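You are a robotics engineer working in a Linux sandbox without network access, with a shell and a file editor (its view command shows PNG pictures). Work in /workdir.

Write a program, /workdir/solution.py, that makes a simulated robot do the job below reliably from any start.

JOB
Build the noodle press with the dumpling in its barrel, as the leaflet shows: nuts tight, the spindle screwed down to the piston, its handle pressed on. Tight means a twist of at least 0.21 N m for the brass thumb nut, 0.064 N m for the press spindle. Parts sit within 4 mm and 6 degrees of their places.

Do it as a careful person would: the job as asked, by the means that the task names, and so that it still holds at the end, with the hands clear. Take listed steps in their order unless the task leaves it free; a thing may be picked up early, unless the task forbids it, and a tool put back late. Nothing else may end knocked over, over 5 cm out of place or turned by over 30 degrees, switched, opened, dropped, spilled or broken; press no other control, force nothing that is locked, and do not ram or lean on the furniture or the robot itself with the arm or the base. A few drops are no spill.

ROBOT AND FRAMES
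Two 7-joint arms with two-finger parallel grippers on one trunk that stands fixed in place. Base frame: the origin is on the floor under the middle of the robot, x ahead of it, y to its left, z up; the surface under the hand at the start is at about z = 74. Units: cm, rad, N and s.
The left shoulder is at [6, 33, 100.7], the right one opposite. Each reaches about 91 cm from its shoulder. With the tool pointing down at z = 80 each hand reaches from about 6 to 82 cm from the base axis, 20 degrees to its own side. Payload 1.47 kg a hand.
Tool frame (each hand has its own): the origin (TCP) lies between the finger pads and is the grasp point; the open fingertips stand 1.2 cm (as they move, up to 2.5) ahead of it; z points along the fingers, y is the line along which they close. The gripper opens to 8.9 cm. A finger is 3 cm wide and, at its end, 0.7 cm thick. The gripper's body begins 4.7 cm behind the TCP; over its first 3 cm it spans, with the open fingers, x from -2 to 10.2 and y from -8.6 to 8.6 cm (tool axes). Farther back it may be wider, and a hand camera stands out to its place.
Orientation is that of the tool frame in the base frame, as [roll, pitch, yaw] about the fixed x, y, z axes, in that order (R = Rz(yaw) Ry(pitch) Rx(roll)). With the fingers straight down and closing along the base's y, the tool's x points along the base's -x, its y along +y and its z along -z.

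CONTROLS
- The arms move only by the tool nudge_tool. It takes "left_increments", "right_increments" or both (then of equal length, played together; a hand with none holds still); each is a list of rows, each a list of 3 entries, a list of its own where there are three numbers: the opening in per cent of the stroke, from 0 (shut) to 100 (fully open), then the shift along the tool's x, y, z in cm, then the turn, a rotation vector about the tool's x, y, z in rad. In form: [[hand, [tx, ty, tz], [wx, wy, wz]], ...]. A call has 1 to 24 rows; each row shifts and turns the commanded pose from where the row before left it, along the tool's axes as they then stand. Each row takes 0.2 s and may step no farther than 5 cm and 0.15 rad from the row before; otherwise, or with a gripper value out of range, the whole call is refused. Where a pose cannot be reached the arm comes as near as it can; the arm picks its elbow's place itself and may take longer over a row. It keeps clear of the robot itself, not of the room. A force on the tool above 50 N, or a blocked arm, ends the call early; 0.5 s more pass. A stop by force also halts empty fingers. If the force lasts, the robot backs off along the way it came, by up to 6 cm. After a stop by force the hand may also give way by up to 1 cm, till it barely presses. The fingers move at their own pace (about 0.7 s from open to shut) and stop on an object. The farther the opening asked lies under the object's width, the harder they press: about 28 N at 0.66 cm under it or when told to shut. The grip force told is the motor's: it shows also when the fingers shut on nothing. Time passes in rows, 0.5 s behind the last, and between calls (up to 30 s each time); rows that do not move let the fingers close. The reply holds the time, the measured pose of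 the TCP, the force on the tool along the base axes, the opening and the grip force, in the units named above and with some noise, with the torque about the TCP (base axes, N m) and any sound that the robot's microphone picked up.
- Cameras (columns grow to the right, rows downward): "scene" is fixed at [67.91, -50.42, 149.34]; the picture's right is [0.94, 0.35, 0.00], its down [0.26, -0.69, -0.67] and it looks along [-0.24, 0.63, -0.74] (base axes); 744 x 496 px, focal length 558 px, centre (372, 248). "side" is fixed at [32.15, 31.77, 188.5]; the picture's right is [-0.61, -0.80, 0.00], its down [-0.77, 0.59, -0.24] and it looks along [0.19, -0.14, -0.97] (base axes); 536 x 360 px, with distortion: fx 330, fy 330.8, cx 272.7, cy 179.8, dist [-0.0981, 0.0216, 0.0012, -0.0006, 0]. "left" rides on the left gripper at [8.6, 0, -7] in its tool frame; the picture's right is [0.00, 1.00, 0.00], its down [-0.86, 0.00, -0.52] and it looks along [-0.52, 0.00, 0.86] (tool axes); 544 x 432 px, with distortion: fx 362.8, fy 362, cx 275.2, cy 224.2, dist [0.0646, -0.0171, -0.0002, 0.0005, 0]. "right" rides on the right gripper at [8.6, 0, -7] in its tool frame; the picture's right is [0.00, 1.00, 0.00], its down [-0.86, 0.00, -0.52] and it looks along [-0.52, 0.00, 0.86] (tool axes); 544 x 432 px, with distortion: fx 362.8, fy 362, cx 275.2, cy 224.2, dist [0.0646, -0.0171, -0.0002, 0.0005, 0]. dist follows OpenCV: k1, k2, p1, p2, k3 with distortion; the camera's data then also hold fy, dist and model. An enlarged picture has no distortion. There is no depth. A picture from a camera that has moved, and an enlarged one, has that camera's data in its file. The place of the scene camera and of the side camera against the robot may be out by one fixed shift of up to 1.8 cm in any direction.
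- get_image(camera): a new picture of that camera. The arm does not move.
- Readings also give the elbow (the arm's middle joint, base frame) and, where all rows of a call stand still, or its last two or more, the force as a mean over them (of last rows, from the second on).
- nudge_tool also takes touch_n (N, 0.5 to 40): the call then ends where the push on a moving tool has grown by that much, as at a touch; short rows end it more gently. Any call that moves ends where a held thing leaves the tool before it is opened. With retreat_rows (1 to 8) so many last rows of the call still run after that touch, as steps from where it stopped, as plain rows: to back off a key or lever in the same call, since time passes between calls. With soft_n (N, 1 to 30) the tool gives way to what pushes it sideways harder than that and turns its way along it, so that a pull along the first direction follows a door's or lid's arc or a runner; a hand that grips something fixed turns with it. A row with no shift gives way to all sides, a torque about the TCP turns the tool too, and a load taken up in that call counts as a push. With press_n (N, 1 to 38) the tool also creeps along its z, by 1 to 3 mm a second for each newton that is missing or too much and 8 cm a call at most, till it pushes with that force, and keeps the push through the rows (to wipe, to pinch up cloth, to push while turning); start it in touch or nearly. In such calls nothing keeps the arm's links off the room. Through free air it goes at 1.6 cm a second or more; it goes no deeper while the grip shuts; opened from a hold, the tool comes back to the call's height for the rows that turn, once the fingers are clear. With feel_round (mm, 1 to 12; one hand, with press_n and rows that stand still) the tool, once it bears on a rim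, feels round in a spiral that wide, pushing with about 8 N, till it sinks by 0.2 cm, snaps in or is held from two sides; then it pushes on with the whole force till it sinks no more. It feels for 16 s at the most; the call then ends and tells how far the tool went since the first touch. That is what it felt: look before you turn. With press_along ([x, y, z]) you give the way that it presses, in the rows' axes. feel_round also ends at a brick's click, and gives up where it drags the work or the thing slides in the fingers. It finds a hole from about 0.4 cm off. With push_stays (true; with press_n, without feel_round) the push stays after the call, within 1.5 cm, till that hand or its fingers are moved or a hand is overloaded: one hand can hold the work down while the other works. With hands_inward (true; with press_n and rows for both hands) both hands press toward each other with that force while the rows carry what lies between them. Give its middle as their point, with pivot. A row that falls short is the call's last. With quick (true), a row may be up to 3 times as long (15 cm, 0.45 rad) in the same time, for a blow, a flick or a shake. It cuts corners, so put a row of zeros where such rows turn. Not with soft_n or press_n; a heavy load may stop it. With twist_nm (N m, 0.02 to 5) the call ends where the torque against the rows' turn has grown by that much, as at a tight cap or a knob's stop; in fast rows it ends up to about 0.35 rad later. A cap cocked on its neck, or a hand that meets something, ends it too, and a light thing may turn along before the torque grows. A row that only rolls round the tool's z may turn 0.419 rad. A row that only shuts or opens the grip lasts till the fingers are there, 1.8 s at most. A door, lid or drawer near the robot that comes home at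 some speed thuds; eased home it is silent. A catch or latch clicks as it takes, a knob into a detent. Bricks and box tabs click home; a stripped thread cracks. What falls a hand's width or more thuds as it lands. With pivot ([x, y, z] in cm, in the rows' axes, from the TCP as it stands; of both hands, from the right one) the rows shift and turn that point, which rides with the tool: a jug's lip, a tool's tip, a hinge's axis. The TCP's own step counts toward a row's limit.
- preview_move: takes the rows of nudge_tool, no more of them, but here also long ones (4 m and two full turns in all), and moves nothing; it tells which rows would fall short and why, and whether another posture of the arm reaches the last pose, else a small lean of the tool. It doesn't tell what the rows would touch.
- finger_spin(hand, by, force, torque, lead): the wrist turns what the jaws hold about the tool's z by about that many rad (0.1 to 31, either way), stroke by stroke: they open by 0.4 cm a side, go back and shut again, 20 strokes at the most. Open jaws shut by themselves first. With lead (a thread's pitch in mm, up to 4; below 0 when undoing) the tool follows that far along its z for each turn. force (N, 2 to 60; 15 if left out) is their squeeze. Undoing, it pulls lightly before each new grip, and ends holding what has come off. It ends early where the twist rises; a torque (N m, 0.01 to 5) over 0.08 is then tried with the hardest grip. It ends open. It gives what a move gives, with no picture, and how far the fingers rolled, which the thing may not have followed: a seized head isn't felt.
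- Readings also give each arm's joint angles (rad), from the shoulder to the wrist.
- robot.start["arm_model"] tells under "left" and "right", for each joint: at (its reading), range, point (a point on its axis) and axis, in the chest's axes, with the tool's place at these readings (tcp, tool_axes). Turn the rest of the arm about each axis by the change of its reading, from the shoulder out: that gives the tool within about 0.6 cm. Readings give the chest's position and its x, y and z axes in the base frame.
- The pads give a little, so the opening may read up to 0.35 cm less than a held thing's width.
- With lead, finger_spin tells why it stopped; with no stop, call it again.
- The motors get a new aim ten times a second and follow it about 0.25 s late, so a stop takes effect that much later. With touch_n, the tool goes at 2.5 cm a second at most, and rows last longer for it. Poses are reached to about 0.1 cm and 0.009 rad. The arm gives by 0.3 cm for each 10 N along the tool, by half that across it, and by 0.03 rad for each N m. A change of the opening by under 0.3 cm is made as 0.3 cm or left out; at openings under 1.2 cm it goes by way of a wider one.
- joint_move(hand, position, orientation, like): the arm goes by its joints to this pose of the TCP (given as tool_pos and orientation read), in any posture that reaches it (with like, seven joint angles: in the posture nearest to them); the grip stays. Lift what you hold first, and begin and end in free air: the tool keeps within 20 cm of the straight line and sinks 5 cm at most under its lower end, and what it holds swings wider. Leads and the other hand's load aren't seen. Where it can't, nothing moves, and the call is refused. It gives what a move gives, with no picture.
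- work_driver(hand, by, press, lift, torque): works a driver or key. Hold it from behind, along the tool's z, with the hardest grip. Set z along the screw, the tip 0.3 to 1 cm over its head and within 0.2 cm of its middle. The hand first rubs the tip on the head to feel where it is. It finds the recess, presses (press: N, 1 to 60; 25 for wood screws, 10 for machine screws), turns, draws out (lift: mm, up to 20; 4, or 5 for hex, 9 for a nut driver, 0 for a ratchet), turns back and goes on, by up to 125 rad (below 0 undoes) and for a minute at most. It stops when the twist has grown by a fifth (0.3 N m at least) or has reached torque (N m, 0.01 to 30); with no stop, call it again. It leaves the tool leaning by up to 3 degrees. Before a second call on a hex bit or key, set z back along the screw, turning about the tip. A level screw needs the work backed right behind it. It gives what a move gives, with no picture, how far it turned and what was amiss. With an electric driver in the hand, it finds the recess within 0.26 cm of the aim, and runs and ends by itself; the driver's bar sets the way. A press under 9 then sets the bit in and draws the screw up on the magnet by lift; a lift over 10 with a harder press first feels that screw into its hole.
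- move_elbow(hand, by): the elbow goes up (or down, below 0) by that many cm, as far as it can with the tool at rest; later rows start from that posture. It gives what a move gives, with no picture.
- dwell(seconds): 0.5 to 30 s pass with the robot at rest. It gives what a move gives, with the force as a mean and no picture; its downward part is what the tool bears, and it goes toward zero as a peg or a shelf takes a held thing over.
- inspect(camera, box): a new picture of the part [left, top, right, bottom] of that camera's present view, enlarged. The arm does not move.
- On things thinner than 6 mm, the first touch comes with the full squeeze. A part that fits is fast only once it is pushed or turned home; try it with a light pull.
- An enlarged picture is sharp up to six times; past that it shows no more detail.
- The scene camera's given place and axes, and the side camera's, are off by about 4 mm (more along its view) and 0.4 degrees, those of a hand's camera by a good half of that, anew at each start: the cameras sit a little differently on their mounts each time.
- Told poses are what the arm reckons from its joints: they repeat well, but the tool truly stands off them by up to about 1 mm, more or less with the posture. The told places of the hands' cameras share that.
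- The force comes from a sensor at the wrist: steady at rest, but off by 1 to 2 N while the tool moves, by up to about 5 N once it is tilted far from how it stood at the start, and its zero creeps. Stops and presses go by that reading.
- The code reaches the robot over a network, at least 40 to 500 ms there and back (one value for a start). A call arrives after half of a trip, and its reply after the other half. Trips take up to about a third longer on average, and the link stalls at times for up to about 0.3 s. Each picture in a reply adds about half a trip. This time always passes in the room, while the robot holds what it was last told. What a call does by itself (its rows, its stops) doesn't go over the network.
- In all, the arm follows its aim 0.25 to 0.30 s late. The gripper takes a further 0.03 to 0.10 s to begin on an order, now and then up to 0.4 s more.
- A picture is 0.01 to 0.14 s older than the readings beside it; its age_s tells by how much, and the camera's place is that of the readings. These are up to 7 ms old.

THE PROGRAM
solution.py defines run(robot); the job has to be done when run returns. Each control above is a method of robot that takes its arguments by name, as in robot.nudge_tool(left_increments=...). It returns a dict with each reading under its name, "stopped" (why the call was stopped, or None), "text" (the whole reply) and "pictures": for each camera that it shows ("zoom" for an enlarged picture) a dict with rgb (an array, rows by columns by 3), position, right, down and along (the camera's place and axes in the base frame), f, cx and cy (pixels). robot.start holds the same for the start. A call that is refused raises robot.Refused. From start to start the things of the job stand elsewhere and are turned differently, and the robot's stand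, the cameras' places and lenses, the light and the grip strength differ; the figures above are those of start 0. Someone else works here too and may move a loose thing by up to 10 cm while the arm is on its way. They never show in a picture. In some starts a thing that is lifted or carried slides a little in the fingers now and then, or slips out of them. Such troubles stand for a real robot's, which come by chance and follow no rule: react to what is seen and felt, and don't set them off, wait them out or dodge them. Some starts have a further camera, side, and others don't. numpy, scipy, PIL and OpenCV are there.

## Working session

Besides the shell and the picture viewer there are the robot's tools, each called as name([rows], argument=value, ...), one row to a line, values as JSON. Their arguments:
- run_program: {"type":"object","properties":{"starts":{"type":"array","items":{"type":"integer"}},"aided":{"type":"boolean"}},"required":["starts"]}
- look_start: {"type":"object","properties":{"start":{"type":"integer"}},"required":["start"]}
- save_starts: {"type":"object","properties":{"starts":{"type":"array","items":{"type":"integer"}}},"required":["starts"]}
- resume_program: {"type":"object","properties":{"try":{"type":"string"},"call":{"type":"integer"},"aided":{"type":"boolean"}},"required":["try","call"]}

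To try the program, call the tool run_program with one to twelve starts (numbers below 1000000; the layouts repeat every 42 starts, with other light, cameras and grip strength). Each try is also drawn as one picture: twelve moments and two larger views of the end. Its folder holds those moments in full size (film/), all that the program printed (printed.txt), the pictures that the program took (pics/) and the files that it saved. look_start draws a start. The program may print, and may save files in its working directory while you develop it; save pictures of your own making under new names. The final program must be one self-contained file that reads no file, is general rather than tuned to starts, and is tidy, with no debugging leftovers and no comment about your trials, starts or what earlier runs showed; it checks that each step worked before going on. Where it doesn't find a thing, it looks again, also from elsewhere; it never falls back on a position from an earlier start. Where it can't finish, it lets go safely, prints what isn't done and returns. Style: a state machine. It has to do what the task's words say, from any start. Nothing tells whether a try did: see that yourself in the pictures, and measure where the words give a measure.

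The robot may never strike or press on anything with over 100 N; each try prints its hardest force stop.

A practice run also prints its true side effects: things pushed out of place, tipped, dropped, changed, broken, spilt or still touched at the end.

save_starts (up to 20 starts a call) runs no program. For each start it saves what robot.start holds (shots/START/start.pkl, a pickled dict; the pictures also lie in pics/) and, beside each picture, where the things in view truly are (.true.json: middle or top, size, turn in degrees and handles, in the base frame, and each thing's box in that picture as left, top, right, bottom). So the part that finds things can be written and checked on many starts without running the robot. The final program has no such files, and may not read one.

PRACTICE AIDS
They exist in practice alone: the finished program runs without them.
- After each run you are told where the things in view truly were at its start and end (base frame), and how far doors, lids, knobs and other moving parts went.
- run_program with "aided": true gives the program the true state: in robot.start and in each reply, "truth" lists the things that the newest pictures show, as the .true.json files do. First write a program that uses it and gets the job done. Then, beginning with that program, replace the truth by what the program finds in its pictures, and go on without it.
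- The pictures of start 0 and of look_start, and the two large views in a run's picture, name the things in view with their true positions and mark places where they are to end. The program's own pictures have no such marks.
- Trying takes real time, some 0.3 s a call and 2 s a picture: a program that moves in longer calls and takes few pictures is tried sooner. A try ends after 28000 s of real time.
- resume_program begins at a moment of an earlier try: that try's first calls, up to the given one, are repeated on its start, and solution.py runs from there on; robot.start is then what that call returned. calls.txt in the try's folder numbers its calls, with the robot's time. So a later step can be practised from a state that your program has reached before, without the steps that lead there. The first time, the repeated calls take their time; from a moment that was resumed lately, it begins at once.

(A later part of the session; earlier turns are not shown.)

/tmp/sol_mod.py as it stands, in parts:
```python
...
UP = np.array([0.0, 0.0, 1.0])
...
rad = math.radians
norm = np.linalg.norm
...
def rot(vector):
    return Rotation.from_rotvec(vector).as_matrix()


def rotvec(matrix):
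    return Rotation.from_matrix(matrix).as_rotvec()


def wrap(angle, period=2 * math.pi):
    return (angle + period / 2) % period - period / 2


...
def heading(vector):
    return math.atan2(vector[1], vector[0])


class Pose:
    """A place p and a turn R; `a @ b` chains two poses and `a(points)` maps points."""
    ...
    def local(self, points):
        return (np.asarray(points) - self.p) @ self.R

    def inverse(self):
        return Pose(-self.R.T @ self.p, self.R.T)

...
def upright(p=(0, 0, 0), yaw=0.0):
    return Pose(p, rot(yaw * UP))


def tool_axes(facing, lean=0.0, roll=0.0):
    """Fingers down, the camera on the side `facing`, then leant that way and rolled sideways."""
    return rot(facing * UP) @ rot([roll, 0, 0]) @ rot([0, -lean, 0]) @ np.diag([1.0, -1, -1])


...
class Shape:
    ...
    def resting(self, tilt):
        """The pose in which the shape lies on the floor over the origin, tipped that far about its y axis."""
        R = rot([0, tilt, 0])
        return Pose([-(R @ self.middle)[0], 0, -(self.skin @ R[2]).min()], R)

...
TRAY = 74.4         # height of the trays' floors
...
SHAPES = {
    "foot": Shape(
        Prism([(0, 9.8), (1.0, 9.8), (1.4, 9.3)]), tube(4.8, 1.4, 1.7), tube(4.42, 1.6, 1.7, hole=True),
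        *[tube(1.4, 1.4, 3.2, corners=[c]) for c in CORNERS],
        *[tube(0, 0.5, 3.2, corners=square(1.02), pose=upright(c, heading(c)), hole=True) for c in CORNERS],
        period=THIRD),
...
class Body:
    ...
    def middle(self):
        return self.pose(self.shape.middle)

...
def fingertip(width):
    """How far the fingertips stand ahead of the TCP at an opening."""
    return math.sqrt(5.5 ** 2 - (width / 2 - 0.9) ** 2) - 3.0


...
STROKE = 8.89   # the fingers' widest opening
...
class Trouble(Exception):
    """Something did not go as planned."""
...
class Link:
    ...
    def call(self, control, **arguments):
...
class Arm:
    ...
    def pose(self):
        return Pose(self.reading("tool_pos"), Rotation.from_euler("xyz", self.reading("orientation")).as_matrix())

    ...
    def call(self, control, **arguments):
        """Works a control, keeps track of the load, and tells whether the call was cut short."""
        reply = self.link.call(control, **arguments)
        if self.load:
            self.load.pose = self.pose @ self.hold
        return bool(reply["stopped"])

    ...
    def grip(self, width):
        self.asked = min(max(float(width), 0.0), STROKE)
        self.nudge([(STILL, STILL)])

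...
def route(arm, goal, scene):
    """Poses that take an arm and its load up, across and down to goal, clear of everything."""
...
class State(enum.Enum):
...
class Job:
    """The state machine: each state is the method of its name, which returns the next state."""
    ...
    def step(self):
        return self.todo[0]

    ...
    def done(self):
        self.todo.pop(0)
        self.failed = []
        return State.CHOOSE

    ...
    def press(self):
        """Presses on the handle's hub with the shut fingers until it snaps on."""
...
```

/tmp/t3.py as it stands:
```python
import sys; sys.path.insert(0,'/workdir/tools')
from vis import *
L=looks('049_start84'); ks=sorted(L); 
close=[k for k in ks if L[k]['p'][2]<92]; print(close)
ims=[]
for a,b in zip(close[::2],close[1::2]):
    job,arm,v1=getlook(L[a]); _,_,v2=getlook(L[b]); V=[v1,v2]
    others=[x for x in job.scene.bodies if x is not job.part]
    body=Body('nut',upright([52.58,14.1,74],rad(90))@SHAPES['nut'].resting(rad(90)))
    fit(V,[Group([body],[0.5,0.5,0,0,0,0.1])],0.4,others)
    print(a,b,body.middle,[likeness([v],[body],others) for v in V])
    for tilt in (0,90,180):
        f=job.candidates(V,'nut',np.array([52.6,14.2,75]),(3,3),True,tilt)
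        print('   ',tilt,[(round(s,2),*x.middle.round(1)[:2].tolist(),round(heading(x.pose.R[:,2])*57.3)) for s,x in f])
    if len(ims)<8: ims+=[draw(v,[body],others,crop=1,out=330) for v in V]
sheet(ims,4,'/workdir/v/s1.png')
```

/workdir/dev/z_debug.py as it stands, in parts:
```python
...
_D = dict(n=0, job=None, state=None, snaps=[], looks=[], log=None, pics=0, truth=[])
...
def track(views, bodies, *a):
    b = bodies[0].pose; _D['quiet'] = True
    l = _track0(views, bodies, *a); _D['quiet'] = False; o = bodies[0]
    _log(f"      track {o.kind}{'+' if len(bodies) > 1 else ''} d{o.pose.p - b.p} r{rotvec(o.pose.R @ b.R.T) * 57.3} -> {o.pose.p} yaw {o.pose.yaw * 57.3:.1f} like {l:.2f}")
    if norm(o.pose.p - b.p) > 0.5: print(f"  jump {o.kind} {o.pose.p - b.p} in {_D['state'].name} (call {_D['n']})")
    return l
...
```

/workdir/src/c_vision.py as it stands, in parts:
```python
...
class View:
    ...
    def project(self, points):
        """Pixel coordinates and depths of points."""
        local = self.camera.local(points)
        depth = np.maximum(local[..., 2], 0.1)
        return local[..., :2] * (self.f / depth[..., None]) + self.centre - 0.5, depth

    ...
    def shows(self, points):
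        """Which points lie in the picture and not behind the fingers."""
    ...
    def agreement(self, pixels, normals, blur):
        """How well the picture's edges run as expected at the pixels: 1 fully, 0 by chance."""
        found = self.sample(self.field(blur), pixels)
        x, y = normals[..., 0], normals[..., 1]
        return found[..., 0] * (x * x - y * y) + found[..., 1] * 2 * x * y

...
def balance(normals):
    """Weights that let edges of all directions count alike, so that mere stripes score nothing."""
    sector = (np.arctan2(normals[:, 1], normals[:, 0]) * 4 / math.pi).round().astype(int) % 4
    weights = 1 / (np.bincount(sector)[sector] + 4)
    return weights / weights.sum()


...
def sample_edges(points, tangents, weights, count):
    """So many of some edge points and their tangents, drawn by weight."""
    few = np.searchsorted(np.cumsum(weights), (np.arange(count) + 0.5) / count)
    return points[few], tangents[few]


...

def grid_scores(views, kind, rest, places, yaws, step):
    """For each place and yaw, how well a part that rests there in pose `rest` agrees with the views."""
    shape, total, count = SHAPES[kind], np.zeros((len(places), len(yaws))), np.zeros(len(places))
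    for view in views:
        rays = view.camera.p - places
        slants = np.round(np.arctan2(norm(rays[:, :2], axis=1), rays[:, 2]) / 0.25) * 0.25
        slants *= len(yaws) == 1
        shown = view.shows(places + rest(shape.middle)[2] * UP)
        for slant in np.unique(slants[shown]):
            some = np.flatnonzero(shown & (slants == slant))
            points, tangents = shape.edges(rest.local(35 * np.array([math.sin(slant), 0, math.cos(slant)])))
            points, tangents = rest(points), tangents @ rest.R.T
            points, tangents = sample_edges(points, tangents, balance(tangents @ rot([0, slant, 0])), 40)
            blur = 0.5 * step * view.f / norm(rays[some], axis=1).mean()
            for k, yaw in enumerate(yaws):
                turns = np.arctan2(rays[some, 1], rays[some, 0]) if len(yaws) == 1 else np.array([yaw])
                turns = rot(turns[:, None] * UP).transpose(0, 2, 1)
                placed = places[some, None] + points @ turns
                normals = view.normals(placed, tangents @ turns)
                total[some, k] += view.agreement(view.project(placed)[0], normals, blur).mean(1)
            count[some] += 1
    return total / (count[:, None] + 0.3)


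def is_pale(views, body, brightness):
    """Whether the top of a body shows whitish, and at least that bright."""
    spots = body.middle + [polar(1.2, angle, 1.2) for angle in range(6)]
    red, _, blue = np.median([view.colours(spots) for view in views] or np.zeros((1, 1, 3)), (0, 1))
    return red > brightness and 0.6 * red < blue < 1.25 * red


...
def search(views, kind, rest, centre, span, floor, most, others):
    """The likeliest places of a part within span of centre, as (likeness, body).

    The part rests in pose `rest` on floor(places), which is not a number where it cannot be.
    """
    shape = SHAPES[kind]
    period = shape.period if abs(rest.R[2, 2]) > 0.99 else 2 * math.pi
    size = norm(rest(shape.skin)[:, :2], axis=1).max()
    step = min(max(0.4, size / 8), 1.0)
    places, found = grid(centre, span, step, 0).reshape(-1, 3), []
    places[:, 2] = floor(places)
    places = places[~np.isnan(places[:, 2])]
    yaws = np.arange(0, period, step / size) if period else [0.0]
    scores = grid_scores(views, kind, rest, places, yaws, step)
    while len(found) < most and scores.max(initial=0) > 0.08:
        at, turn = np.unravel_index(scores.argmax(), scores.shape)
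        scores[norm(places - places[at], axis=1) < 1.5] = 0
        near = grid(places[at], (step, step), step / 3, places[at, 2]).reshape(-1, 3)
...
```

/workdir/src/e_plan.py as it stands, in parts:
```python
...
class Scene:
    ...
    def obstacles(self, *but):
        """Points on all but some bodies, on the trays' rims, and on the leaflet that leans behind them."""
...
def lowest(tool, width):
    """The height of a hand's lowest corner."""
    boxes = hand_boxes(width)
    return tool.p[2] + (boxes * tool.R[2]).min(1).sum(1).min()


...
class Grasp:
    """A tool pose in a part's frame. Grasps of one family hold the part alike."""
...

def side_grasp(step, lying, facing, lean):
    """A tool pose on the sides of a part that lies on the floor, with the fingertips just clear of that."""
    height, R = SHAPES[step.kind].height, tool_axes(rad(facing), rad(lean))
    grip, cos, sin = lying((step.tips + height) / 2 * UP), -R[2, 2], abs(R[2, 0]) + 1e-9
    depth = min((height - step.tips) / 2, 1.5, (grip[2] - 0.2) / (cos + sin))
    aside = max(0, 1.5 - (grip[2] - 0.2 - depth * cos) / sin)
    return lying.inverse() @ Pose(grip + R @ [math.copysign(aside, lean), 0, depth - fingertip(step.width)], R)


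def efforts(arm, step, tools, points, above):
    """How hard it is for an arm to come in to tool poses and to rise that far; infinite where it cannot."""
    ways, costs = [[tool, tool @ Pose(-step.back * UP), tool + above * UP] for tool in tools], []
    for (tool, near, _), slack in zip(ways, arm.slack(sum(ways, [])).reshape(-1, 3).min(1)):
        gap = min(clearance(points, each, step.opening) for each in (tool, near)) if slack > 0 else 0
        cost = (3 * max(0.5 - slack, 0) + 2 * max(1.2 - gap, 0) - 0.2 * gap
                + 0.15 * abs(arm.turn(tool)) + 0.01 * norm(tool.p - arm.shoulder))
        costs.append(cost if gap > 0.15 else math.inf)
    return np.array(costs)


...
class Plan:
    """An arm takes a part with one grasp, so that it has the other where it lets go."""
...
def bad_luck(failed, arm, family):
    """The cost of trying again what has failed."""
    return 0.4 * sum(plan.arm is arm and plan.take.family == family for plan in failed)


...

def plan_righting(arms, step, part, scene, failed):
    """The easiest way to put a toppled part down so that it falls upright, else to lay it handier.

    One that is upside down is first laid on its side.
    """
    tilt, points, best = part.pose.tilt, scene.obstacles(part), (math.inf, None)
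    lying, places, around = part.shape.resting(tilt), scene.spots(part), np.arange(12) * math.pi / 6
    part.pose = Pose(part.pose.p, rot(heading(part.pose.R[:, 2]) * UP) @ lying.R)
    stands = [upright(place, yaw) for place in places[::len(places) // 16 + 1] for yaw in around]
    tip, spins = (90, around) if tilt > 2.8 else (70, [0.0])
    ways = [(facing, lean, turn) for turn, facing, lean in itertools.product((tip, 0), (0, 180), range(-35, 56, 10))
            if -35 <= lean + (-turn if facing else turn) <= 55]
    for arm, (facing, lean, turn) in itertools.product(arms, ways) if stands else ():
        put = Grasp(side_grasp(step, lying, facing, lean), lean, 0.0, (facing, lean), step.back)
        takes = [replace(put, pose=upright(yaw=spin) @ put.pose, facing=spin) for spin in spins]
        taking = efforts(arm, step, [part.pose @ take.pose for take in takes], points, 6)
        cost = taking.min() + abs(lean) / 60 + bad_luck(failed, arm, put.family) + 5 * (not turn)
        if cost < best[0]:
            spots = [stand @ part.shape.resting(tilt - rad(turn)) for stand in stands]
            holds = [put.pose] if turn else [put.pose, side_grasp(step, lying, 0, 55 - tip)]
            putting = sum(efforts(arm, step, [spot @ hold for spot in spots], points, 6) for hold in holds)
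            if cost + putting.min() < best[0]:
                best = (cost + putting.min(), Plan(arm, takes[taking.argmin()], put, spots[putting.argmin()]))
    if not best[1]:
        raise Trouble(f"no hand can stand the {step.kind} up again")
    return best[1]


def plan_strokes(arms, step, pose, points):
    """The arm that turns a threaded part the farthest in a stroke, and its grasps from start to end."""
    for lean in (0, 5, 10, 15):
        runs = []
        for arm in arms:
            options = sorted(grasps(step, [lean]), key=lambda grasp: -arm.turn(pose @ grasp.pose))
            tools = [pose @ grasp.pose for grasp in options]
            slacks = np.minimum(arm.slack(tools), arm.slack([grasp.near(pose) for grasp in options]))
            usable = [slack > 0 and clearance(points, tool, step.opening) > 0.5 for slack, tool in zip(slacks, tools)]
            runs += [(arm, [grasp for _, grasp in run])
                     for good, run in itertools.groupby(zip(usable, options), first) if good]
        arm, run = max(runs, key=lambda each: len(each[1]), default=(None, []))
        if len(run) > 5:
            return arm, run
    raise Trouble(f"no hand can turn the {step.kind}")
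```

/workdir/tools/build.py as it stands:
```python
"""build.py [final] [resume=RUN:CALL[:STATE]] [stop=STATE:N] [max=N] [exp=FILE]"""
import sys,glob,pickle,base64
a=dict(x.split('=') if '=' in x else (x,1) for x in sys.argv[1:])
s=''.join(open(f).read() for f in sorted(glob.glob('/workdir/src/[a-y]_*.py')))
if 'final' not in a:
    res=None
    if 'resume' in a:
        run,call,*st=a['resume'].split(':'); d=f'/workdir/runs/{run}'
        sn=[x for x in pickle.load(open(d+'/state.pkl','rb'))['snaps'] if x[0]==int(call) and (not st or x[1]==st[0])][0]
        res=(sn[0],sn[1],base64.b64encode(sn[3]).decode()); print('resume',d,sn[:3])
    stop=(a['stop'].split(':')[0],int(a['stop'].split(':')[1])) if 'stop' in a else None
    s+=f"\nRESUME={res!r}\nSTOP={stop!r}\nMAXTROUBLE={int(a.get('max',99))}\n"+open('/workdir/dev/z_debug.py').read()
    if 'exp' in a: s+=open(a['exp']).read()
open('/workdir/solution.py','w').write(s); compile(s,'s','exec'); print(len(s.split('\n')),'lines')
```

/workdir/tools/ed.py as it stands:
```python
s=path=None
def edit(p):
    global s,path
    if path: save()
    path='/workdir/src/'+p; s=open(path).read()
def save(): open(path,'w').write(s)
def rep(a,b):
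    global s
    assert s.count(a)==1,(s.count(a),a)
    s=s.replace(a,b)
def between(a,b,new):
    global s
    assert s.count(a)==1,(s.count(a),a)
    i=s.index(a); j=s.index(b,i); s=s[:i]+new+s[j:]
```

View /workdir/v/s1.png

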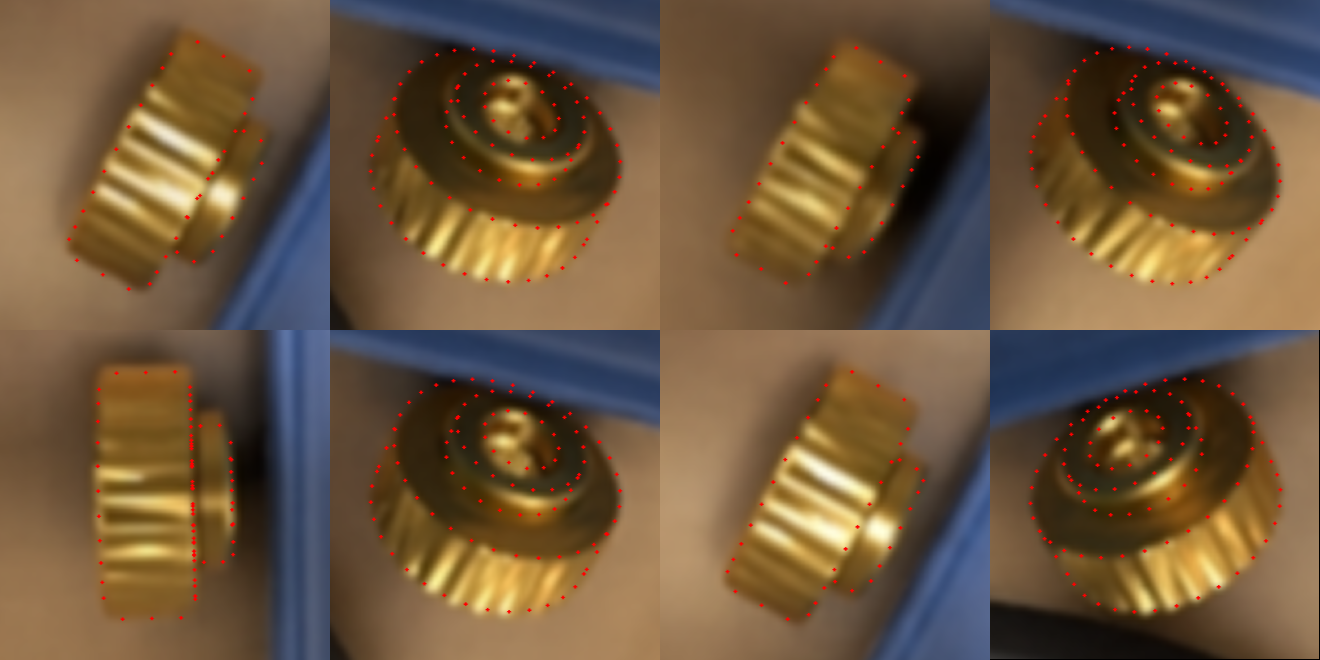

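```bash
cd /workdir; cat > /tmp/e4.py <<'EOF'
from ed import *
edit('c_vision.py')
between('''def grid_scores(''','''def is_pale(''','''def grid_scores(views, kind, rest, places, yaws, step):
    """For each place and yaw, how well a part that rests there in pose `rest` agrees with the views."""
    @functools.cache
    def edges(slant, bearing):
        towards = rot(bearing * UP) @ rot([0, slant, 0])
        points, tangents = shape.edges(rest.local(35 * towards[:, 2]))
        points, tangents = rest(points), tangents @ rest.R.T
        return sample_edges(points, tangents, balance(tangents @ towards), 40)

    shape, total, count = SHAPES[kind], np.zeros((len(places), len(yaws))), np.zeros(len(places))
    is_round, is_lying = len(yaws) == 1, abs(rest.R[2, 2]) < 0.99
    for view in views:
        rays = view.camera.p - places
        slants = np.round(np.arctan2(norm(rays[:, :2], axis=1), rays[:, 2]) / 0.25) * 0.25 * (is_round or is_lying)
        shown = view.shows(places + rest(shape.middle)[2] * UP)
        for slant in np.unique(slants[shown]):
            some = np.flatnonzero(shown & (slants == slant))
            blur = 0.5 * step * view.f / norm(rays[some], axis=1).mean()
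            for k, yaw in enumerate(yaws):
                points, tangents = edges(slant, round(wrap(heading(rays[some].mean(0)) - yaw) * 3) / 3 * is_lying)
                turns = np.arctan2(rays[some, 1], rays[some, 0]) if is_round else np.array([yaw])
                turns = rot(turns[:, None] * UP).transpose(0, 2, 1)
                placed = places[some, None] + points @ turns
                normals = view.normals(placed, tangents @ turns)
                total[some, k] += view.agreement(view.project(placed)[0], normals, blur).mean(1)
            count[some] += 1
    return total / (count[:, None] + 0.3)


''')
rep('''    step = min(max(0.4, size / 8), 1.0)
''','''    step = min(max(0.4, size / 8), 1.0, min(span) / 15)
''')
save()
EOF
PYTHONPATH=tools python3 /tmp/e4.py; time python3 /tmp/t3.py | cut -c1-150
```

```text
[427, 430, 434, 437, 447, 449, 462, 465, 479, 481, 494, 497, 511, 514]
427 430 [52.578 14.049 75.336] [0.4357286282732573, 0.6825210354574018]
    0 [(0.24, 52.6, 13.9, 0), (0.23, 55.3, 14.0, 0), (0.17, 49.8, 14.0, 0), (0.09, 50.0, 11.3, 0), (0.07, 51.3, 17.4, 0)]
    90 [(0.56, 52.6, 14.0, 90), (0.15, 55.4, 13.7, -96), (0.17, 49.9, 13.7, -72), (0.22, 53.5, 17.0, 40), (0.09, 51.9, 17.0, 7), (0.13, 54.0, 14.4, 9)
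    180 [(0.26, 52.3, 14.1, 0), (0.22, 55.4, 14.3, 0), (0.11, 49.8, 14.0, 0), (0.09, 50.1, 11.3, 0)]
434 437 [52.589 14.05  75.336] [0.47265882603878695, 0.6196288876961994]
    0 [(0.29, 52.8, 14.2, 0), (0.2, 55.8, 14.0, 0), (0.14, 49.8, 14.0, 0), (0.09, 50.7, 16.3, 0)]
    90 [(0.55, 52.6, 14.1, 89), (0.18, 49.8, 13.7, -65), (0.14, 54.1, 17.0, 44), (0.2, 54.0, 14.2, -174), (0.07, 55.5, 13.6, 87), (0.16, 51.3, 14.2, 1
    180 [(0.24, 52.1, 14.0, 0), (0.12, 53.6, 14.3, 0), (0.18, 55.8, 14.3, 0), (0.1, 49.7, 13.7, 0), (0.06, 51.6, 16.2, 0)]
447 449 [52.578 14.019 75.336] [0.4638529474395055, 0.6295568958991484]
    0 [(0.2, 52.5, 13.8, 0), (0.24, 55.6, 13.9, 0), (0.12, 49.9, 14.1, 0), (0.13, 52.3, 11.2, 0), (0.04, 51.2, 16.1, 0), (0.1, 50.5, 11.2, 0), (0.08, 
    90 [(0.6, 52.6, 14.0, 90), (0.2, 55.3, 13.8, -90), (0.05, 54.0, 17.1, 46), (0.21, 49.6, 13.7, -83), (0.1, 52.5, 16.4, 12), (0.02, 55.7, 15.7, -149
    180 [(0.22, 52.4, 14.0, 0), (0.21, 55.6, 13.9, 0), (0.06, 50.4, 14.4, 0), (0.12, 52.2, 11.0, 0), (0.08, 55.1, 11.3, 0)]
462 465 [52.592 14.066 75.336] [0.5292223104709318, 0.6360172485367551]
    0 [(0.36, 52.6, 14.5, 0), (0.22, 55.3, 14.5, 0), (0.13, 49.9, 14.3, 0), (0.09, 53.0, 11.4, 0), (0.09, 51.1, 17.4, 0), (0.09, 55.8, 11.4, 0), (0.07
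    90 [(0.6, 52.6, 14.1, 90), (0.18, 54.7, 14.3, -14), (0.11, 52.5, 16.6, -176), (0.08, 54.8, 12.3, 77), (0.07, 51.6, 12.2, 78), (0.13, 51.1, 14.5, 1
    180 [(0.29, 52.8, 14.1, 0), (0.22, 55.3, 14.3, 0), (0.07, 49.9, 14.3, 0), (0.1, 55.7, 11.6, 0), (0.08, 50.2, 11.4, 0)]
479 481 [52.587 14.021 75.336] [0.4396637172764408, 0.6214513256881412]
    0 [(0.33, 52.7, 13.9, 0), (0.25, 55.4, 14.1, 0), (0.12, 49.9, 14.0, 0), (0.12, 52.2, 11.2, 0), (0.09, 51.4, 17.5, 0)]
    90 [(0.55, 52.6, 14.0, 90), (0.09, 53.9, 17.2, 43), (0.2, 49.9, 13.8, -77), (0.18, 55.3, 13.8, -91), (0.03, 55.6, 15.9, -131), (0.08, 51.9, 17.3, 
    180 [(0.33, 52.8, 14.0, 0), (0.2, 55.4, 14.1, 0), (0.06, 50.4, 14.4, 0), (0.1, 52.4, 11.2, 0), (0.08, 54.8, 11.4, 0)]
494 497 [52.599 14.039 75.336] [0.4412565273543827, 0.6603627233759085]
    0 [(0.36, 52.5, 14.0, 0), (0.21, 55.4, 14.2, 0), (0.12, 49.9, 14.3, 0), (0.09, 52.6, 11.3, 0), (0.06, 53.7, 16.4, 0), (0.09, 50.9, 17.2, 0), (0.09
    90 [(0.57, 52.6, 14.0, 91), (0.12, 54.7, 14.3, -16), (0.13, 49.7, 12.3, 90), (0.15, 52.1, 16.4, 15), (0.1, 51.7, 12.1, 82), (0.13, 51.1, 14.3, 174
    180 [(0.29, 52.6, 14.1, 0), (0.24, 55.4, 14.2, 0), (0.04, 50.0, 14.1, 0), (0.09, 55.4, 11.5, 0), (0.08, 49.9, 11.6, 0)]
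511 514 [52.596 14.061 75.336] [0.5137636334617675, 0.6389659345478906]
    0 [(0.38, 52.5, 14.0, 0), (0.22, 55.8, 14.5, 0), (0.12, 49.9, 14.6, 0), (0.08, 52.8, 11.3, 0), (0.1, 51.0, 17.3, 0), (0.08, 55.3, 11.2, 0), (0.08,
    90 [(0.59, 52.6, 14.1, 90), (0.17, 54.7, 14.2, -17), (0.12, 52.6, 16.5, -176), (0.09, 54.8, 12.2, 75), (0.1, 51.8, 12.1, 87), (0.14, 51.1, 14.4, 1
    180 [(0.31, 52.8, 14.1, 0), (0.22, 55.4, 14.2, 0), (0.07, 50.0, 14.3, 0), (0.08, 50.3, 11.4, 0), (0.09, 55.6, 11.6, 0)]
real	0m7.472s
user	0m7.655s
sys	0m0.036s
```

```bash
cd /workdir; cat > /tmp/e5.py <<'EOF'
from ed import *
edit('e_plan.py')
between('''def side_grasp(''','''def efforts(''','''def side_grasps(step, lying, turn):
    """The ways to hold a part that lies in that pose, such that the hand can tip it up by turn degrees."""
    height = SHAPES[step.kind].height
    for facing, lean, aside in itertools.product((0, 180), range(-35, 56, 10), (0, 0.6, -0.6, 1.25, -1.25)):
        R = tool_axes(rad(facing), rad(lean))
        pads = lying((step.tips + height) / 2 * UP) + aside * R[:, 0]
        depth = min((height - step.tips) / 2, (pads[2] - 1.5 * abs(R[2, 0]) - 0.2) / -R[2, 2])
        if depth > 0.2 and -35 <= lean + (-turn if facing else turn) <= 55:
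            tool = Pose(pads + (depth - fingertip(step.width)) * R[:, 2], R)
            cost = abs(lean) / 60 + 0.4 * abs(aside) + 2 * max(0.5 - depth, 0)
            yield cost, Grasp(lying.inverse() @ tool, lean, 0.0, (facing, lean), step.back)


''')
between('''def plan_righting(''','''def plan_strokes(''','''def plan_righting(arms, step, part, scene, failed):
    """The easiest way to put a toppled part down so that it falls upright, else to lay it handier.

    One that is upside down is first laid on its side.
    """
    tilt, places, around = part.pose.tilt, scene.spots(part), np.arange(12) * math.pi / 6
    lying, (tip, spins) = part.shape.resting(tilt), (90, around) if tilt > 2.8 else (70, [0.0])
    part.pose = Pose(part.pose.p, rot(heading(part.pose.R[:, 2]) * UP) @ lying.R)
    stands = [upright(place, yaw) for place in places[::len(places) // 16 + 1] for yaw in around]
    here, there = scene.obstacles(), scene.obstacles(part)
    handy = min(side_grasps(step, lying, tip), key=first)[1]
    for turn in (tip, 0) if stands else ():
        spots, options = [stand @ part.shape.resting(tilt - rad(turn)) for stand in stands], []
        for arm, (cost, put) in itertools.product(arms, side_grasps(step, lying, turn)):
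            takes = [replace(put, pose=upright(yaw=spin) @ put.pose, facing=spin) for spin in spins]
            taking = efforts(arm, step, [part.pose @ take.pose for take in takes], here, 6)
            cost += max(TRAY - lowest(spots[0] @ put.pose, step.width), 0) + bad_luck(failed, arm, put.family)
            options.append((cost + taking.min(), arm, takes[taking.argmin()], put))
        for _, arm, take, put in sorted((each for each in options if each[0] < math.inf), key=first)[:8]:
            putting = sum(efforts(arm, step, [spot @ grasp.pose for spot in spots], there, 6)
                          for grasp in ([put] if turn else [put, handy]))
            if putting.min() < math.inf:
                return Plan(arm, take, put, spots[putting.argmin()])
    raise Trouble(f"no hand can stand the {step.kind} up again")


''')
save()
EOF
PYTHONPATH=tools python3 /tmp/e5.py
(python3 /tmp/right_test.py 1 nut,piston,dumpling,cup 7 > /tmp/r1.txt &) ; python3 /tmp/right_test.py 2 nut,piston,dumpling,cup 7 > /tmp/r2.txt; sleep 30; cat /tmp/r1.txt /tmp/r2.txt | sort -k2,2 -k3,3n -k4,4n | cut -c1-200 | sed 's/low [-0-9.]* //g'
```

```text
16 cup 109 12.8 1s  FAIL no hand can stand the cup up again
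13 cup 109 16.1 1s  FAIL no hand can stand the cup up again
10 cup 109 17.7 1s l(0, -35) ->39 2.27 ok
8 cup 109 19.4 1s l(0, -15) ->39 1.94 ok
17 cup 109 19.5 1s l(0, -15) ->39 1.94 ok
34 cup 109 19.5 1s l(0, -15) ->39 1.44 ok
12 cup 109 20.3 1s l(0, -15) ->39 2.96 ok
31 cup 109 20.9 1s l(0, -15) ->39 2.96 ok
26 cup 109 21.2 1s l(0, -15) ->39 2.96 ok
28 cup 109 21.5 0s l(0, -15) ->39 1.44 ok
22 cup 109 21.9 1s l(0, -15) ->39 1.94 ok
16 cup 109 22.0 1s l(0, -15) ->39 2.96 ok
38 cup 109 22.7 1s l(0, -15) ->39 2.96 ok
15 cup 109 24.0 1s l(180, 35) ->39 2.27 ok
18 cup 180 17.4 2s l(180, -5) ->180 0.66 | l(0, -35) ->90 1.31 | l(0, -15) ->20 2.39 ok
16 cup 180 17.6 1s l(0, -35) ->90 1.31 | l(0, -15) ->20 2.39 ok
31 cup 180 18.1 2s l(0, -35) ->90 1.31 | l(180, 15) ->90 2.95 | l(0, -15) ->20 2.39 ok
19 cup 180 19.2 1s l(0, -35) ->90 1.31 | l(0, -15) ->20 1.36 ok
32 cup 180 19.3 1s l(0, -35) ->90 1.31 | l(0, -15) ->20 2.39 ok
20 cup 180 19.5 1s l(0, -35) ->90 1.31 | l(0, -15) ->20 1.36 ok
14 cup 180 19.7 1s l(0, -35) ->90 1.31 | l(0, -15) ->20 2.39 ok
25 cup 180 20.9 2s l(0, -35) ->90 1.31 | l(180, 5) ->90 3.10 | l(0, -15) ->20 1.36 ok
6 cup 180 21.0 2s l(0, -35) ->90 1.31 | l(180, 15) ->90 2.95 | l(0, -15) ->20 1.36 ok
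11 cup 180 21.1 1s l(0, -35) ->90 1.31 | l(0, -15) ->20 2.39 ok
2 cup 180 21.8 2s l(0, -35) ->90 1.31 | l(180, 5) ->90 3.10 | l(0, -15) ->20 1.36 ok
14 cup 180 23.4 1s l(0, -35) ->90 1.31 | l(0, -15) ->20 2.39 ok
17 cup 180 26.2 1s l(0, -35) ->90 1.31 | l(0, -15) ->20 2.39 ok
0 cup 180 33.1 1s l(0, -35) ->90 1.31 | l(0, -15) ->20 1.36 ok
33 dumpling 90 14.8 2s l(180, -5) ->90 1.38 | l(0, -15) ->20 1.34 ok
29 dumpling 90 16.0 2s l(180, -35) ->90 0.40 | l(0, -15) ->20 1.34 ok
31 dumpling 90 20.2 1s l(0, -15) ->20 1.34 ok
18 dumpling 90 20.9 2s l(180, -5) ->90 1.43 | l(0, -15) ->20 1.34 ok
26 dumpling 90 21.5 1s l(0, -15) ->20 1.34 ok
1 dumpling 90 21.9 1s r(0, -15) ->20 0.32 ok
8 dumpling 90 24.4 1s r(0, -15) ->20 0.32 ok
21 dumpling 90 26.7 1s l(0, -15) ->20 1.34 ok
34 dumpling 90 28.1 1s r(0, -15) ->20 0.32 ok
38 dumpling 90 41.8 1s l(0, -15) ->20 1.34 ok
10 dumpling 90 43.1 1s r(180, 35) ->20 1.57 ok
19 dumpling 90 43.3 1s r(0, -25) ->20 1.43 ok
14 dumpling 90 43.4 1s r(0, -15) ->20 1.34 ok
20 dumpling 90 49.2 1s r(0, -15) ->20 0.32 ok
18 nut 90 11.3 1s  FAIL the left hand finds no free way
15 nut 90 11.9 1s r(180, 35) ->20 0.00 ok
27 nut 90 12.0 1s  FAIL the left hand finds no free way
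18 nut 90 13.3 2s l(180, -5) ->90 0.80 | l(0, -15) ->20 0.06 ok
33 nut 90 13.3 1s l(180, 45) ->20 -0.50 ok
3 nut 90 16.2 2s l(180, -5) ->90 0.80 | l(0, -15) ->20 0.06 ok
0 nut 90 18.0 1s r(0, -15) ->20 0.06 ok
20 nut 90 18.0 1s r(0, -15) ->20 -0.44 ok
28 nut 90 18.4 1s l(0, -15) ->20 0.06 ok
26 nut 90 20.4 1s l(0, -15) ->20 0.06 ok
16 nut 90 22.1 1s l(0, -15) ->20 0.06 ok
6 nut 90 22.8 1s r(0, -15) ->20 0.06 ok
22 nut 90 23.0 1s l(0, -25) ->20 -0.32 ok
31 nut 90 23.7 0s  FAIL no hand can stand the nut up again
31 nut 180 12.1 1s l(0, -35) ->90 -0.98 | l(0, -15) ->20 -0.44 ok
17 nut 180 12.2 1s l(0, -35) ->90 -0.98 | l(0, -15) ->20 0.06 ok
7 nut 180 12.9 1s l(0, -35) ->90 -0.98 | l(0, -15) ->20 0.06 ok
28 nut 180 16.0 1s l(0, -35) ->90 -0.98 | l(0, -15) ->20 0.06 ok
10 nut 180 17.7 1s l(0, -35) ->90 -0.98 | l(0, -15) ->20 -0.44 ok
27 nut 180 17.9 1s l(0, -35) ->90 -0.98 | l(0, -15) ->20 0.06 ok
20 nut 180 19.1 1s l(0, -35) ->90 -0.98 | l(0, -15) ->20 0.06 ok
6 nut 180 19.8 1s r(0, -35) ->90 -0.98 | r(0, -15) ->20 0.06 ok
18 nut 180 20.3 1s l(0, -35) ->90 -0.98 | l(0, -15) ->20 0.06 ok
37 nut 180 20.5 1s l(0, -35) ->90 -0.98 | l(0, -15) ->20 0.06 ok
32 nut 180 20.9 1s l(0, -35) ->90 -0.98 | l(0, -15) ->20 0.06 ok
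7 nut 180 22.6 1s l(0, -35) ->90 -0.98 | l(0, -15) ->20 0.06 ok
17 nut 180 24.2 1s r(0, -35) ->90 -0.98 | l(0, -15) ->20 0.06 ok
23 nut 180 27.7 2s l(180, 55) ->90 -0.32 | l(180, -5) ->90 0.80 | l(0, -15) ->20 0.06 ok
19 piston 111 12.8 0s  FAIL no hand can stand the piston up again
9 piston 111 16.6 1s r(180, -5) ->111 0.26 | r(0, -15) ->41 3.13 ok
3 piston 111 19.7 0s r(0, -15) ->41 3.13 ok
12 piston 111 20.4 1s l(0, -15) ->41 3.13 ok
35 piston 111 21.8 0s  FAIL no hand can stand the piston up again
0 piston 111 21.9 0s l(180, 55) ->41 3.87 ok
18 piston 111 23.2 1s  FAIL no hand can stand the piston up again
9 piston 111 24.7 0s r(0, -15) ->41 3.13 ok
15 piston 111 25.3 1s  FAIL no hand can stand the piston up again
20 piston 111 26.6 1s l(0, -15) ->41 3.13 ok
4 piston 111 28.2 0s r(0, -15) ->41 2.54 ok
25 piston 111 28.6 1s r(0, 5) ->111 0.26 | r(0, -15) ->41 3.13 ok
26 piston 111 28.7 0s  FAIL no hand can stand the piston up again
26 piston 111 30.4 0s l(0, -35) ->41 3.09 ok
```

```bash
cd /workdir; python3 tools/build.py resume=047_start84:417:RECOVER stop=CHOOSE:3 max=5
```

```text
resume /workdir/runs/047_start84 (417, 'RECOVER', 'nut')
1919 lines
```

resume_program(try="047_start84", call=417)

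```text
start 84: the program ran to its end; ended at 1261 s after 118 calls; force stops 0; side effects: none; picture: runs/050_start84/film.png
truly, at the start (base frame, cm): cast iron press foot middle [61.2, 25.0, 75.6], turned -90.0 degrees; catch dish middle [49.5, 48.2, 75.2], turned -94.0 degrees; three-cornered plate middle [52.4, 68.5, 74.8], turned -94.0 degrees; three-armed yoke middle [67.8, 67.3, 75.4], turned -94.0 degrees; press leg middle [72.2, 6.5, 84.4], turned -90.0 degrees; brass sleeve middle [62.7, 6.5, 79.1], turned -90.0 degrees; press leg middle [72.2, -1.0, 84.4], turned -90.0 degrees; brass sleeve middle [62.7, -1.0, 79.1], turned -90.0 degrees; press leg middle [72.2, -8.5, 84.4], turned -90.0 degrees; brass sleeve middle [62.7, -8.5, 79.1], turned -90.0 degrees; holed die cup middle [60.4, 46.3, 75.6], turned -94.0 degrees; press barrel middle [62.7, -18.0, 77.5], turned -90.0 degrees; rice dumpling middle [48.7, -18.0, 76.1], turned -90.0 degrees; press piston middle [54.2, -8.5, 77.0], turned -90.0 degrees; brass thumb nut middle [47.2, 6.5, 75.1], turned -90.0 degrees; brass thumb nut middle [47.2, -1.0, 75.1], turned -90.0 degrees
truly, at the end (base frame, cm): cast iron press foot middle [61.2, 25.0, 75.6], turned -90.0 degrees; catch dish middle [61.2, 24.8, 76.2], turned -78.0 degrees; three-cornered plate middle [63.0, 25.0, 83.6], turned -90.0 degrees; three-armed yoke middle [63.0, 25.0, 94.5], turned -90.0 degrees; press leg middle [68.4, 25.0, 85.4], turned -92.0 degrees; brass sleeve middle [68.4, 25.0, 88.7], turned -44.0 degrees; press leg middle [57.6, 31.3, 85.4], turned -152.0 degrees; brass sleeve middle [57.6, 31.3, 88.7], turned -45.0 degrees; press leg middle [57.6, 18.8, 85.4], turned -30.0 degrees; brass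 sleeve middle [57.6, 18.8, 88.7], turned -30.0 degrees; holed die cup middle [61.2, 25.1, 84.4], turned 145.0 degrees; press barrel middle [61.3, 25.1, 86.7], turned -89.0 degrees; press piston middle [61.3, 25.1, 89.6], turned -63.0 degrees; brass thumb nut middle [68.4, 25.0, 95.0], turned -114.0 degrees; brass thumb nut middle [57.6, 31.3, 95.0], turned 169.0 degrees; brass thumb nut middle [47.2, -8.5, 75.1], turned -90.0 degrees
  jump nut [ 0.06 -0.05  0.94] in SEARCH (call 424)
  jump nut [-1.13 -0.58 -0.  ] in REACH (call 448)
The noodle press is built.
clock 1260.9 calls 535 left to do 3
```

```bash
cd /workdir; grep -v "like 0.00" runs/050_start84/log.txt | sed -n 22,75p | cut -c1-170
```

```text
      track nut d[ 0.   -0.01 -0.  ] r[-1.01  0.03  0.  ] -> [52.57 13.35 75.34] yaw 89.4 like 0.54
CHOOSE nut call 430 t 1019 
REACH nut call 430 t 1019 left lean -25 facing 0->0 relay
   #431 [1028.4] L nudge 1  p[53.84 11.78 82.94] f[ 0.8 -0.3  0.6] t[ 0.02  0.07 -0.02] w4.39 g0.0 q[ 0.65  1.76 -0.42] 
   #432 [1030.6] L nudge 6  p[52.59 13.04 83.87] f[1.3 0.1 0.7] t[-0.05  0.14  0.03] w4.39 g0.0 q[ 0.65  1.81 -0.61] 
   #433 [1030.6] L get_i   p[52.59 13.04 83.87] f[1.3 0.1 0.7] t[-0.05  0.14  0.03] w4.39 g0.0 q[ 0.65  1.81 -0.61] 
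      track nut d[ 0.01  0.04 -0.  ] r[0.   0.   0.24] -> [52.58 13.4  75.34] yaw 89.7 like 0.68
   #434 [1032.9] L nudge 3  p[52.57 13.02 80.84] f[0.9 0.2 0.6] t[-0.06  0.09  0.01] w4.39 g0.1 q[ 0.62  1.82 -0.56] 
   #435 [1032.9] L get_i   p[52.57 13.02 80.84] f[0.9 0.2 0.6] t[-0.06  0.09  0.01] w4.39 g0.1 q[ 0.62  1.82 -0.56] 
      track nut d[ 0.01  0.02 -0.  ] r[ 0.   -0.    0.07] -> [52.59 13.42 75.34] yaw 89.7 like 0.70
GRASP nut call 435 t 1033 
   #436 [1036.3] L nudge 9 {'touch_n': 7} p[52.63 14.62 77.62] f[1.3 0.  0.9] t[-0.05  0.13  0.04] w4.39 g0.1 q[ 0.59  1.86 -0.54] 
   #437 [1038.5] L nudge 1  p[52.64 14.59 77.66] f[1.5 0.  0.8] t[-0.03  0.12  0.04] w2.75 g28.2 q[ 0.59  1.86 -0.54] 
   #438 [1040.4] L nudge 5  p[52.57 14.65 81.1 ] f[ 1.1  0.3 -0.2] t[-0.05  0.12  0.02] w2.75 g27.9 q[ 0.61  1.86 -0.59] 
PUT_DOWN nut call 438 t 1040 
   #439 [1046.6] L nudge 24  p[54.37 38.04 94.55] f[ 0.5 -1.   0.8] t[ 0.2  -0.01 -0.12] w2.75 g27.9 q[0.21 1.7  0.74] 
   #440 [1049.3] L nudge 9  p[55.11 47.56 82.49] f[ 1.1 -1.   0.7] t[ 0.21  0.15 -0.08] w2.75 g28.2 q[0.07 2.09 1.2 ] 
   #441 [1049.3] L get_i   p[55.11 47.56 82.49] f[ 1.1 -1.   0.7] t[ 0.21  0.15 -0.08] w2.75 g28.2 q[0.07 2.09 1.2 ] 
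      track nut d[-0.02 -0.07 -0.03] r[-0.76 -0.41  0.  ] -> [54.52 48.5  80.14] yaw -59.8 like 0.64
   #442 [1051.2] L nudge 1  p[55.06 47.71 81.19] f[ 1.2 -0.7  1.1] t[ 0.2   0.17 -0.1 ] w2.75 g27.3 q[0.07 2.09 1.21] 
   #443 [1056.8] L nudge 24 {'touch_n': 5} p[55.16 47.64 78.05] f[ 0.9 -0.9  1.6] t[ 0.19  0.16 -0.09] w2.75 g27.8 q[0.07 2.09 1.16] stopped in row 24 (left hand): the fo
   #444 [1059.2] L nudge 6  p[54.38 48.92 81.29] f[ 1.1 -0.6  1.4] t[ 0.15  0.16 -0.1 ] w4.36 g0.0 q[0.05 2.09 1.18] 
CHOOSE nut call 444 t 1059 
REACH nut call 444 t 1059 left lean -15 facing 0->0 relay
   #445 [1060.6] L nudge 1  p[54.41 48.89 81.27] f[ 1.  -0.8  1.5] t[ 0.19  0.15 -0.09] w4.36 g0.1 q[0.05 2.09 1.18] 
   #446 [1066.5] L nudge 24  p[55.9  46.21 83.84] f[ 1.  -0.3  0.8] t[ 0.02  0.1  -0.02] w4.36 g0.1 q[ 0.34  1.88 -0.81] 
   #447 [1067.8] L nudge 2  p[55.92 46.08 83.95] f[ 1.  -0.2  0.6] t[ 0.    0.1  -0.02] w4.36 g0.0 q[ 0.35  1.93 -0.91] 
   #448 [1067.8] L get_i   p[55.92 46.08 83.95] f[ 1.  -0.2  0.6] t[ 0.    0.1  -0.02] w4.36 g0.0 q[ 0.35  1.93 -0.91] 
      track nut d[-1.13 -0.58 -0.  ] r[0.   0.   4.55] -> [53.4  48.02 75.74] yaw -55.6 like 0.71
   #449 [1070.1] L nudge 3  p[55.03 45.67 80.85] f[ 1.  -0.3  0.7] t[ 0.02  0.1  -0.03] w4.36 g0.1 q[ 0.33  1.95 -0.82] 
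   #450 [1070.1] L get_i   p[55.03 45.67 80.85] f[ 1.  -0.3  0.7] t[ 0.02  0.1  -0.03] w4.36 g0.1 q[ 0.33  1.95 -0.82] 
      track nut d[-0.03  0.02 -0.  ] r[ 0.    0.   -0.05] -> [53.37 48.04 75.74] yaw -55.6 like 0.72
GRASP nut call 450 t 1070 
   #451 [1073.6] L nudge 9 {'touch_n': 7} p[54.51 46.49 77.51] f[ 1.4 -0.4  1.2] t[ 0.02  0.13 -0.02] w4.36 g0.1 q[ 0.3   1.98 -0.79] 
   #452 [1075.0] L nudge 1  p[54.49 46.47 77.5 ] f[ 1.1 -0.6  0.9] t[ 0.04  0.14 -0.02] w2.84 g28.0 q[ 0.3   1.98 -0.79] 
   #453 [1076.9] L nudge 5  p[54.44 46.46 81.01] f[ 1.2 -0.1  0.2] t[ 0.01  0.13 -0.02] w2.84 g28.2 q[ 0.32  1.98 -0.84] 
PUT_DOWN nut call 453 t 1077 
   #454 [1080.3] L nudge 12  p[65.05 60.85 81.57] f[ 1.3 -1.3  1.3] t[ 0.31  0.18 -0.11] w2.84 g28.1 q[ 0.76  1.23 -1.91] 
   #455 [1080.3] L get_i   p[65.05 60.85 81.57] f[ 1.3 -1.3  1.3] t[ 0.31  0.18 -0.11] w2.84 g28.1 q[ 0.76  1.23 -1.91] 
      track nut d[-0.   -0.13  0.12] r[ 0.24  0.16 -0.02] -> [65.56 59.86 79.28] yaw -59.6 like 0.69
   #456 [1082.3] L nudge 1  p[65.19 60.83 80.01] f[ 0.9 -1.3  1.3] t[ 0.31  0.15 -0.09] w2.84 g27.6 q[ 0.74  1.19 -1.92] 
   #457 [1087.9] L nudge 24 {'touch_n': 5} p[65.29 60.79 77.07] f[ 1.2 -1.4  2.5] t[ 0.37  0.18 -0.08] w2.84 g28.3 q[ 0.73  1.16 -1.95] stopped in row 23 (left hand): the
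   #458 [1090.2] L nudge 6  p[63.77 63.35 79.1 ] f[ 1.1 -1.4  1.9] t[ 0.33  0.18 -0.09] w4.39 g0.1 q[ 0.73  1.13 -1.95] 
CHOOSE nut call 458 t 1090 
REACH nut call 458 t 1090 left lean 10 facing 45->0 
   #459 [1091.7] L nudge 1  p[63.8  63.31 79.08] f[ 1.  -1.4  1.8] t[ 0.32  0.17 -0.09] w4.39 g0.1 q[ 0.73  1.13 -1.95] 
   #460 [1095.5] L nudge 14  p[64.91 60.06 83.96] f[ 1.5 -0.6  0.9] t[ 0.1   0.21 -0.06] w4.39 g0.0 q[ 0.2   1.55 -0.73] 
   #461 [1095.5] L get_i   p[64.91 60.06 83.96] f[ 1.5 -0.6  0.9] t[ 0.1   0.21 -0.06] w4.39 g0.0 q[ 0.2   1.55 -0.73] 
      track nut d[0.04 0.25 0.  ] r[0. 0. 0.] -> [65.82 60.03 74.4 ] yaw -60.3 like 0.77
   #462 [1097.7] L nudge 3  p[64.8  60.2  80.79] f[ 1.6 -0.9  1.2] t[ 0.14  0.23 -0.05] w4.39 g0.0 q[ 0.2   1.57 -0.73] 
   #463 [1097.7] L get_i   p[64.8  60.2  80.79] f[ 1.6 -0.9  1.2] t[ 0.14  0.23 -0.05] w4.39 g0.0 q[ 0.2   1.57 -0.73] 
      track nut d[ 0.01 -0.01  0.  ] r[0. 0. 0.] -> [65.83 60.03 74.4 ] yaw -60.3 like 0.73
GRASP nut call 463 t 1098 
   #464 [1101.2] L nudge 9 {'touch_n': 7} p[65.55 60.15 77.46] f[ 1.4 -0.6  1.2] t[ 0.1   0.19 -0.05] w4.39 g0.1 q[ 0.19  1.54 -0.73] 
```

```bash
cd /workdir; cat dev/z_debug.py | sed -n 40,72p | cut -c1-260; cat > dev/x_drop.py <<'EOF'

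# drop injection
PATIENCE = 4
_X = dict(rng=None, seen=set(), armed=None)
_CH = dict(dish=0.5, plate=0.5, cup=0.6, dumpling=0.7, piston=0.8, yoke=0.5, nut=0.7, handle=1.0)
_route0 = route
_travel0 = Job.travel
def _travel(self, arm, goal, **options):
    if _X['rng'] is None: _X['rng'] = np.random.default_rng(int(abs(self.link.robot.start['right_tool_pos'][0]) * 1000 + self.link.reply['clock'] * 10))
    rng, key = _X['rng'], len(self.todo)
    if _D['state'] is State.ALIGN and arm.load and key not in _X['seen']:
        _X['seen'].add(key)
        if rng.random() < _CH.get(self.step.kind, 0):
            way = route(arm, goal, self.scene); stops = [arm.pose, *way]
            poses = [p for a, b in zip(stops, way) for p in arm.between(a, b, 4.0)]
            k = int(rng.integers(0, max(1, int(len(poses) * 0.85))))
            steps = [a.inverse() @ b for a, b in zip([arm.pose, *poses], poses)]
            rows = [[100 * (arm.asked if i < k else min(STROKE, arm.width + 1.0)) / STROKE, s.p.tolist(), rotvec(s.R).tolist()] for i, s in enumerate(steps[:k + 3])]
            while rows:
                n = len(rows) - 20 if len(rows) > 24 else 24
                arm.call('nudge_tool', **{arm.hand + '_increments': rows[:n]}); rows = rows[n:]
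            arm.grip(0)
            self.link.call('get_image', camera='scene')
            at = (poses[min(k + 1, len(poses) - 1)] @ arm.hold).p
            T = [(t['centre'], t.get('tilt')) for t in self.link.reply.get('truth', []) if t['name'].endswith(self.step.kind)]
            print(f"DROP {self.step.kind} call {_D['n']} from {at.round(0)} press {self.scene.press[0].pose.p[:2].round(0)} -> {T}")
            raise Trouble('dropped')
    return _travel0(self, arm, goal, **options)
Job.travel = _travel
_screw0 = Job.screw
Job.screw = lambda self: self.done() if self.step.kind == 'nut' else _screw0(self)
_give0 = Job.give_up
def _give(self):
    print('GAVE UP', self.step.kind)
    if self.step.kind in ('dish', 'dumpling', 'nut') and not self.arm.load and self.part in self.scene.loose:
        self.scene.loose.remove(self.part); self.scene.holders.append(self.part); return self.done()
    return _give0(self)
Job.give_up = _give
_search0 = Job.search
def _search(self):
    r = _search0(self); print(f"   found {self.part.middle.round(1)} tilt {self.part.pose.tilt * 57.3:.0f} (call {_D['n']})"); return r
Job.search = _search
EOF
sed -i 's/print(f"  jump/_log(f"  jump/' dev/z_debug.py; python3 tools/build.py exp=dev/x_drop.py
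```

```text
    _D['looks'].append(dict(n=_D['n'], pic=_D['pics'], hand=self.hand, state=_D['state'].name, job=zlib.compress(_dumps(job)), p=self.pose.p, R=self.pose.R, width=self.width, truth=_D['truth']))
    if job.todo and _D['state'].name != 'SURVEY':
        for t in _D['truth']:
            if t['name'].endswith(job.step.kind) and job.part and norm(np.array(t['centre']) - job.part.middle) < 6:
                _log('      TRUE', t['name'], t['centre'], t['yaw'], t['tilt'], t['foot_top_z'])
    return v
Arm.look = _look
_fit0 = fit
def fit(views, groups, reach, others=(), mount_play=np.zeros(6)):
    before = [g.bodies[0].pose for g in groups]
    x = _fit0(views, groups, reach, others, mount_play)
    if _D['state'].name not in ('SURVEY', 'SEARCH') and not _D.get('quiet'):
        for g, b in zip(groups, before):
            o = g.bodies[0]; l = likeness(views, g.bodies, others)
            _log(f"      fit {o.kind}{'+' if len(g.bodies) > 1 else ''} d{o.pose.p - b.p} r{rotvec(o.pose.R @ b.R.T) * 57.3} -> {o.pose.p} top {o.top} yaw {o.pose.yaw * 57.3:.1f} like {l if l is None else round(l, 2)}")
    return x
_track0 = track
def track(views, bodies, *a):
    b = bodies[0].pose; _D['quiet'] = True
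    l = _track0(views, bodies, *a); _D['quiet'] = False; o = bodies[0]
    _log(f"      track {o.kind}{'+' if len(bodies) > 1 else ''} d{o.pose.p - b.p} r{rotvec(o.pose.R @ b.R.T) * 57.3} -> {o.pose.p} yaw {o.pose.yaw * 57.3:.1f} like {l:.2f}")
    if norm(o.pose.p - b.p) > 0.5: print(f"  jump {o.kind} {o.pose.p - b.p} in {_D['state'].name} (call {_D['n']})")
    return l
_enter0 = Job.enter
def _save():
    pickle.dump(dict(snaps=_D['snaps'], looks=_D['looks']), open('state.pkl', 'wb'))
def _enter(self, state):
    _D['state'] = state
    _D['snaps'].append((_D['n'], state.name, self.todo[0].kind if self.todo else '', zlib.compress(_dumps(self))))
    if STOP and state.name == STOP[0] and len(self.todo) <= STOP[1] and 'experiment' in _G: experiment(self); return State.END
    if STOP and state.name == STOP[0] and len(self.todo) <= STOP[1]: return State.FINISH if STOP[0] != 'FINISH' else State.END
    p = self.plan
    _log(f"{state.name} {self.todo[0].kind if self.todo else ''} call {_D['n']} t {self.link.reply['clock']:.0f}", f"{p.arm.hand} lean {p.take.lean} facing {p.take.facing*57.3:.0f}->{p.put.facing*57.3:.0f} {'relay' if p.spot else ''}" if state.name == 'REACH' 
1961 lines
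```

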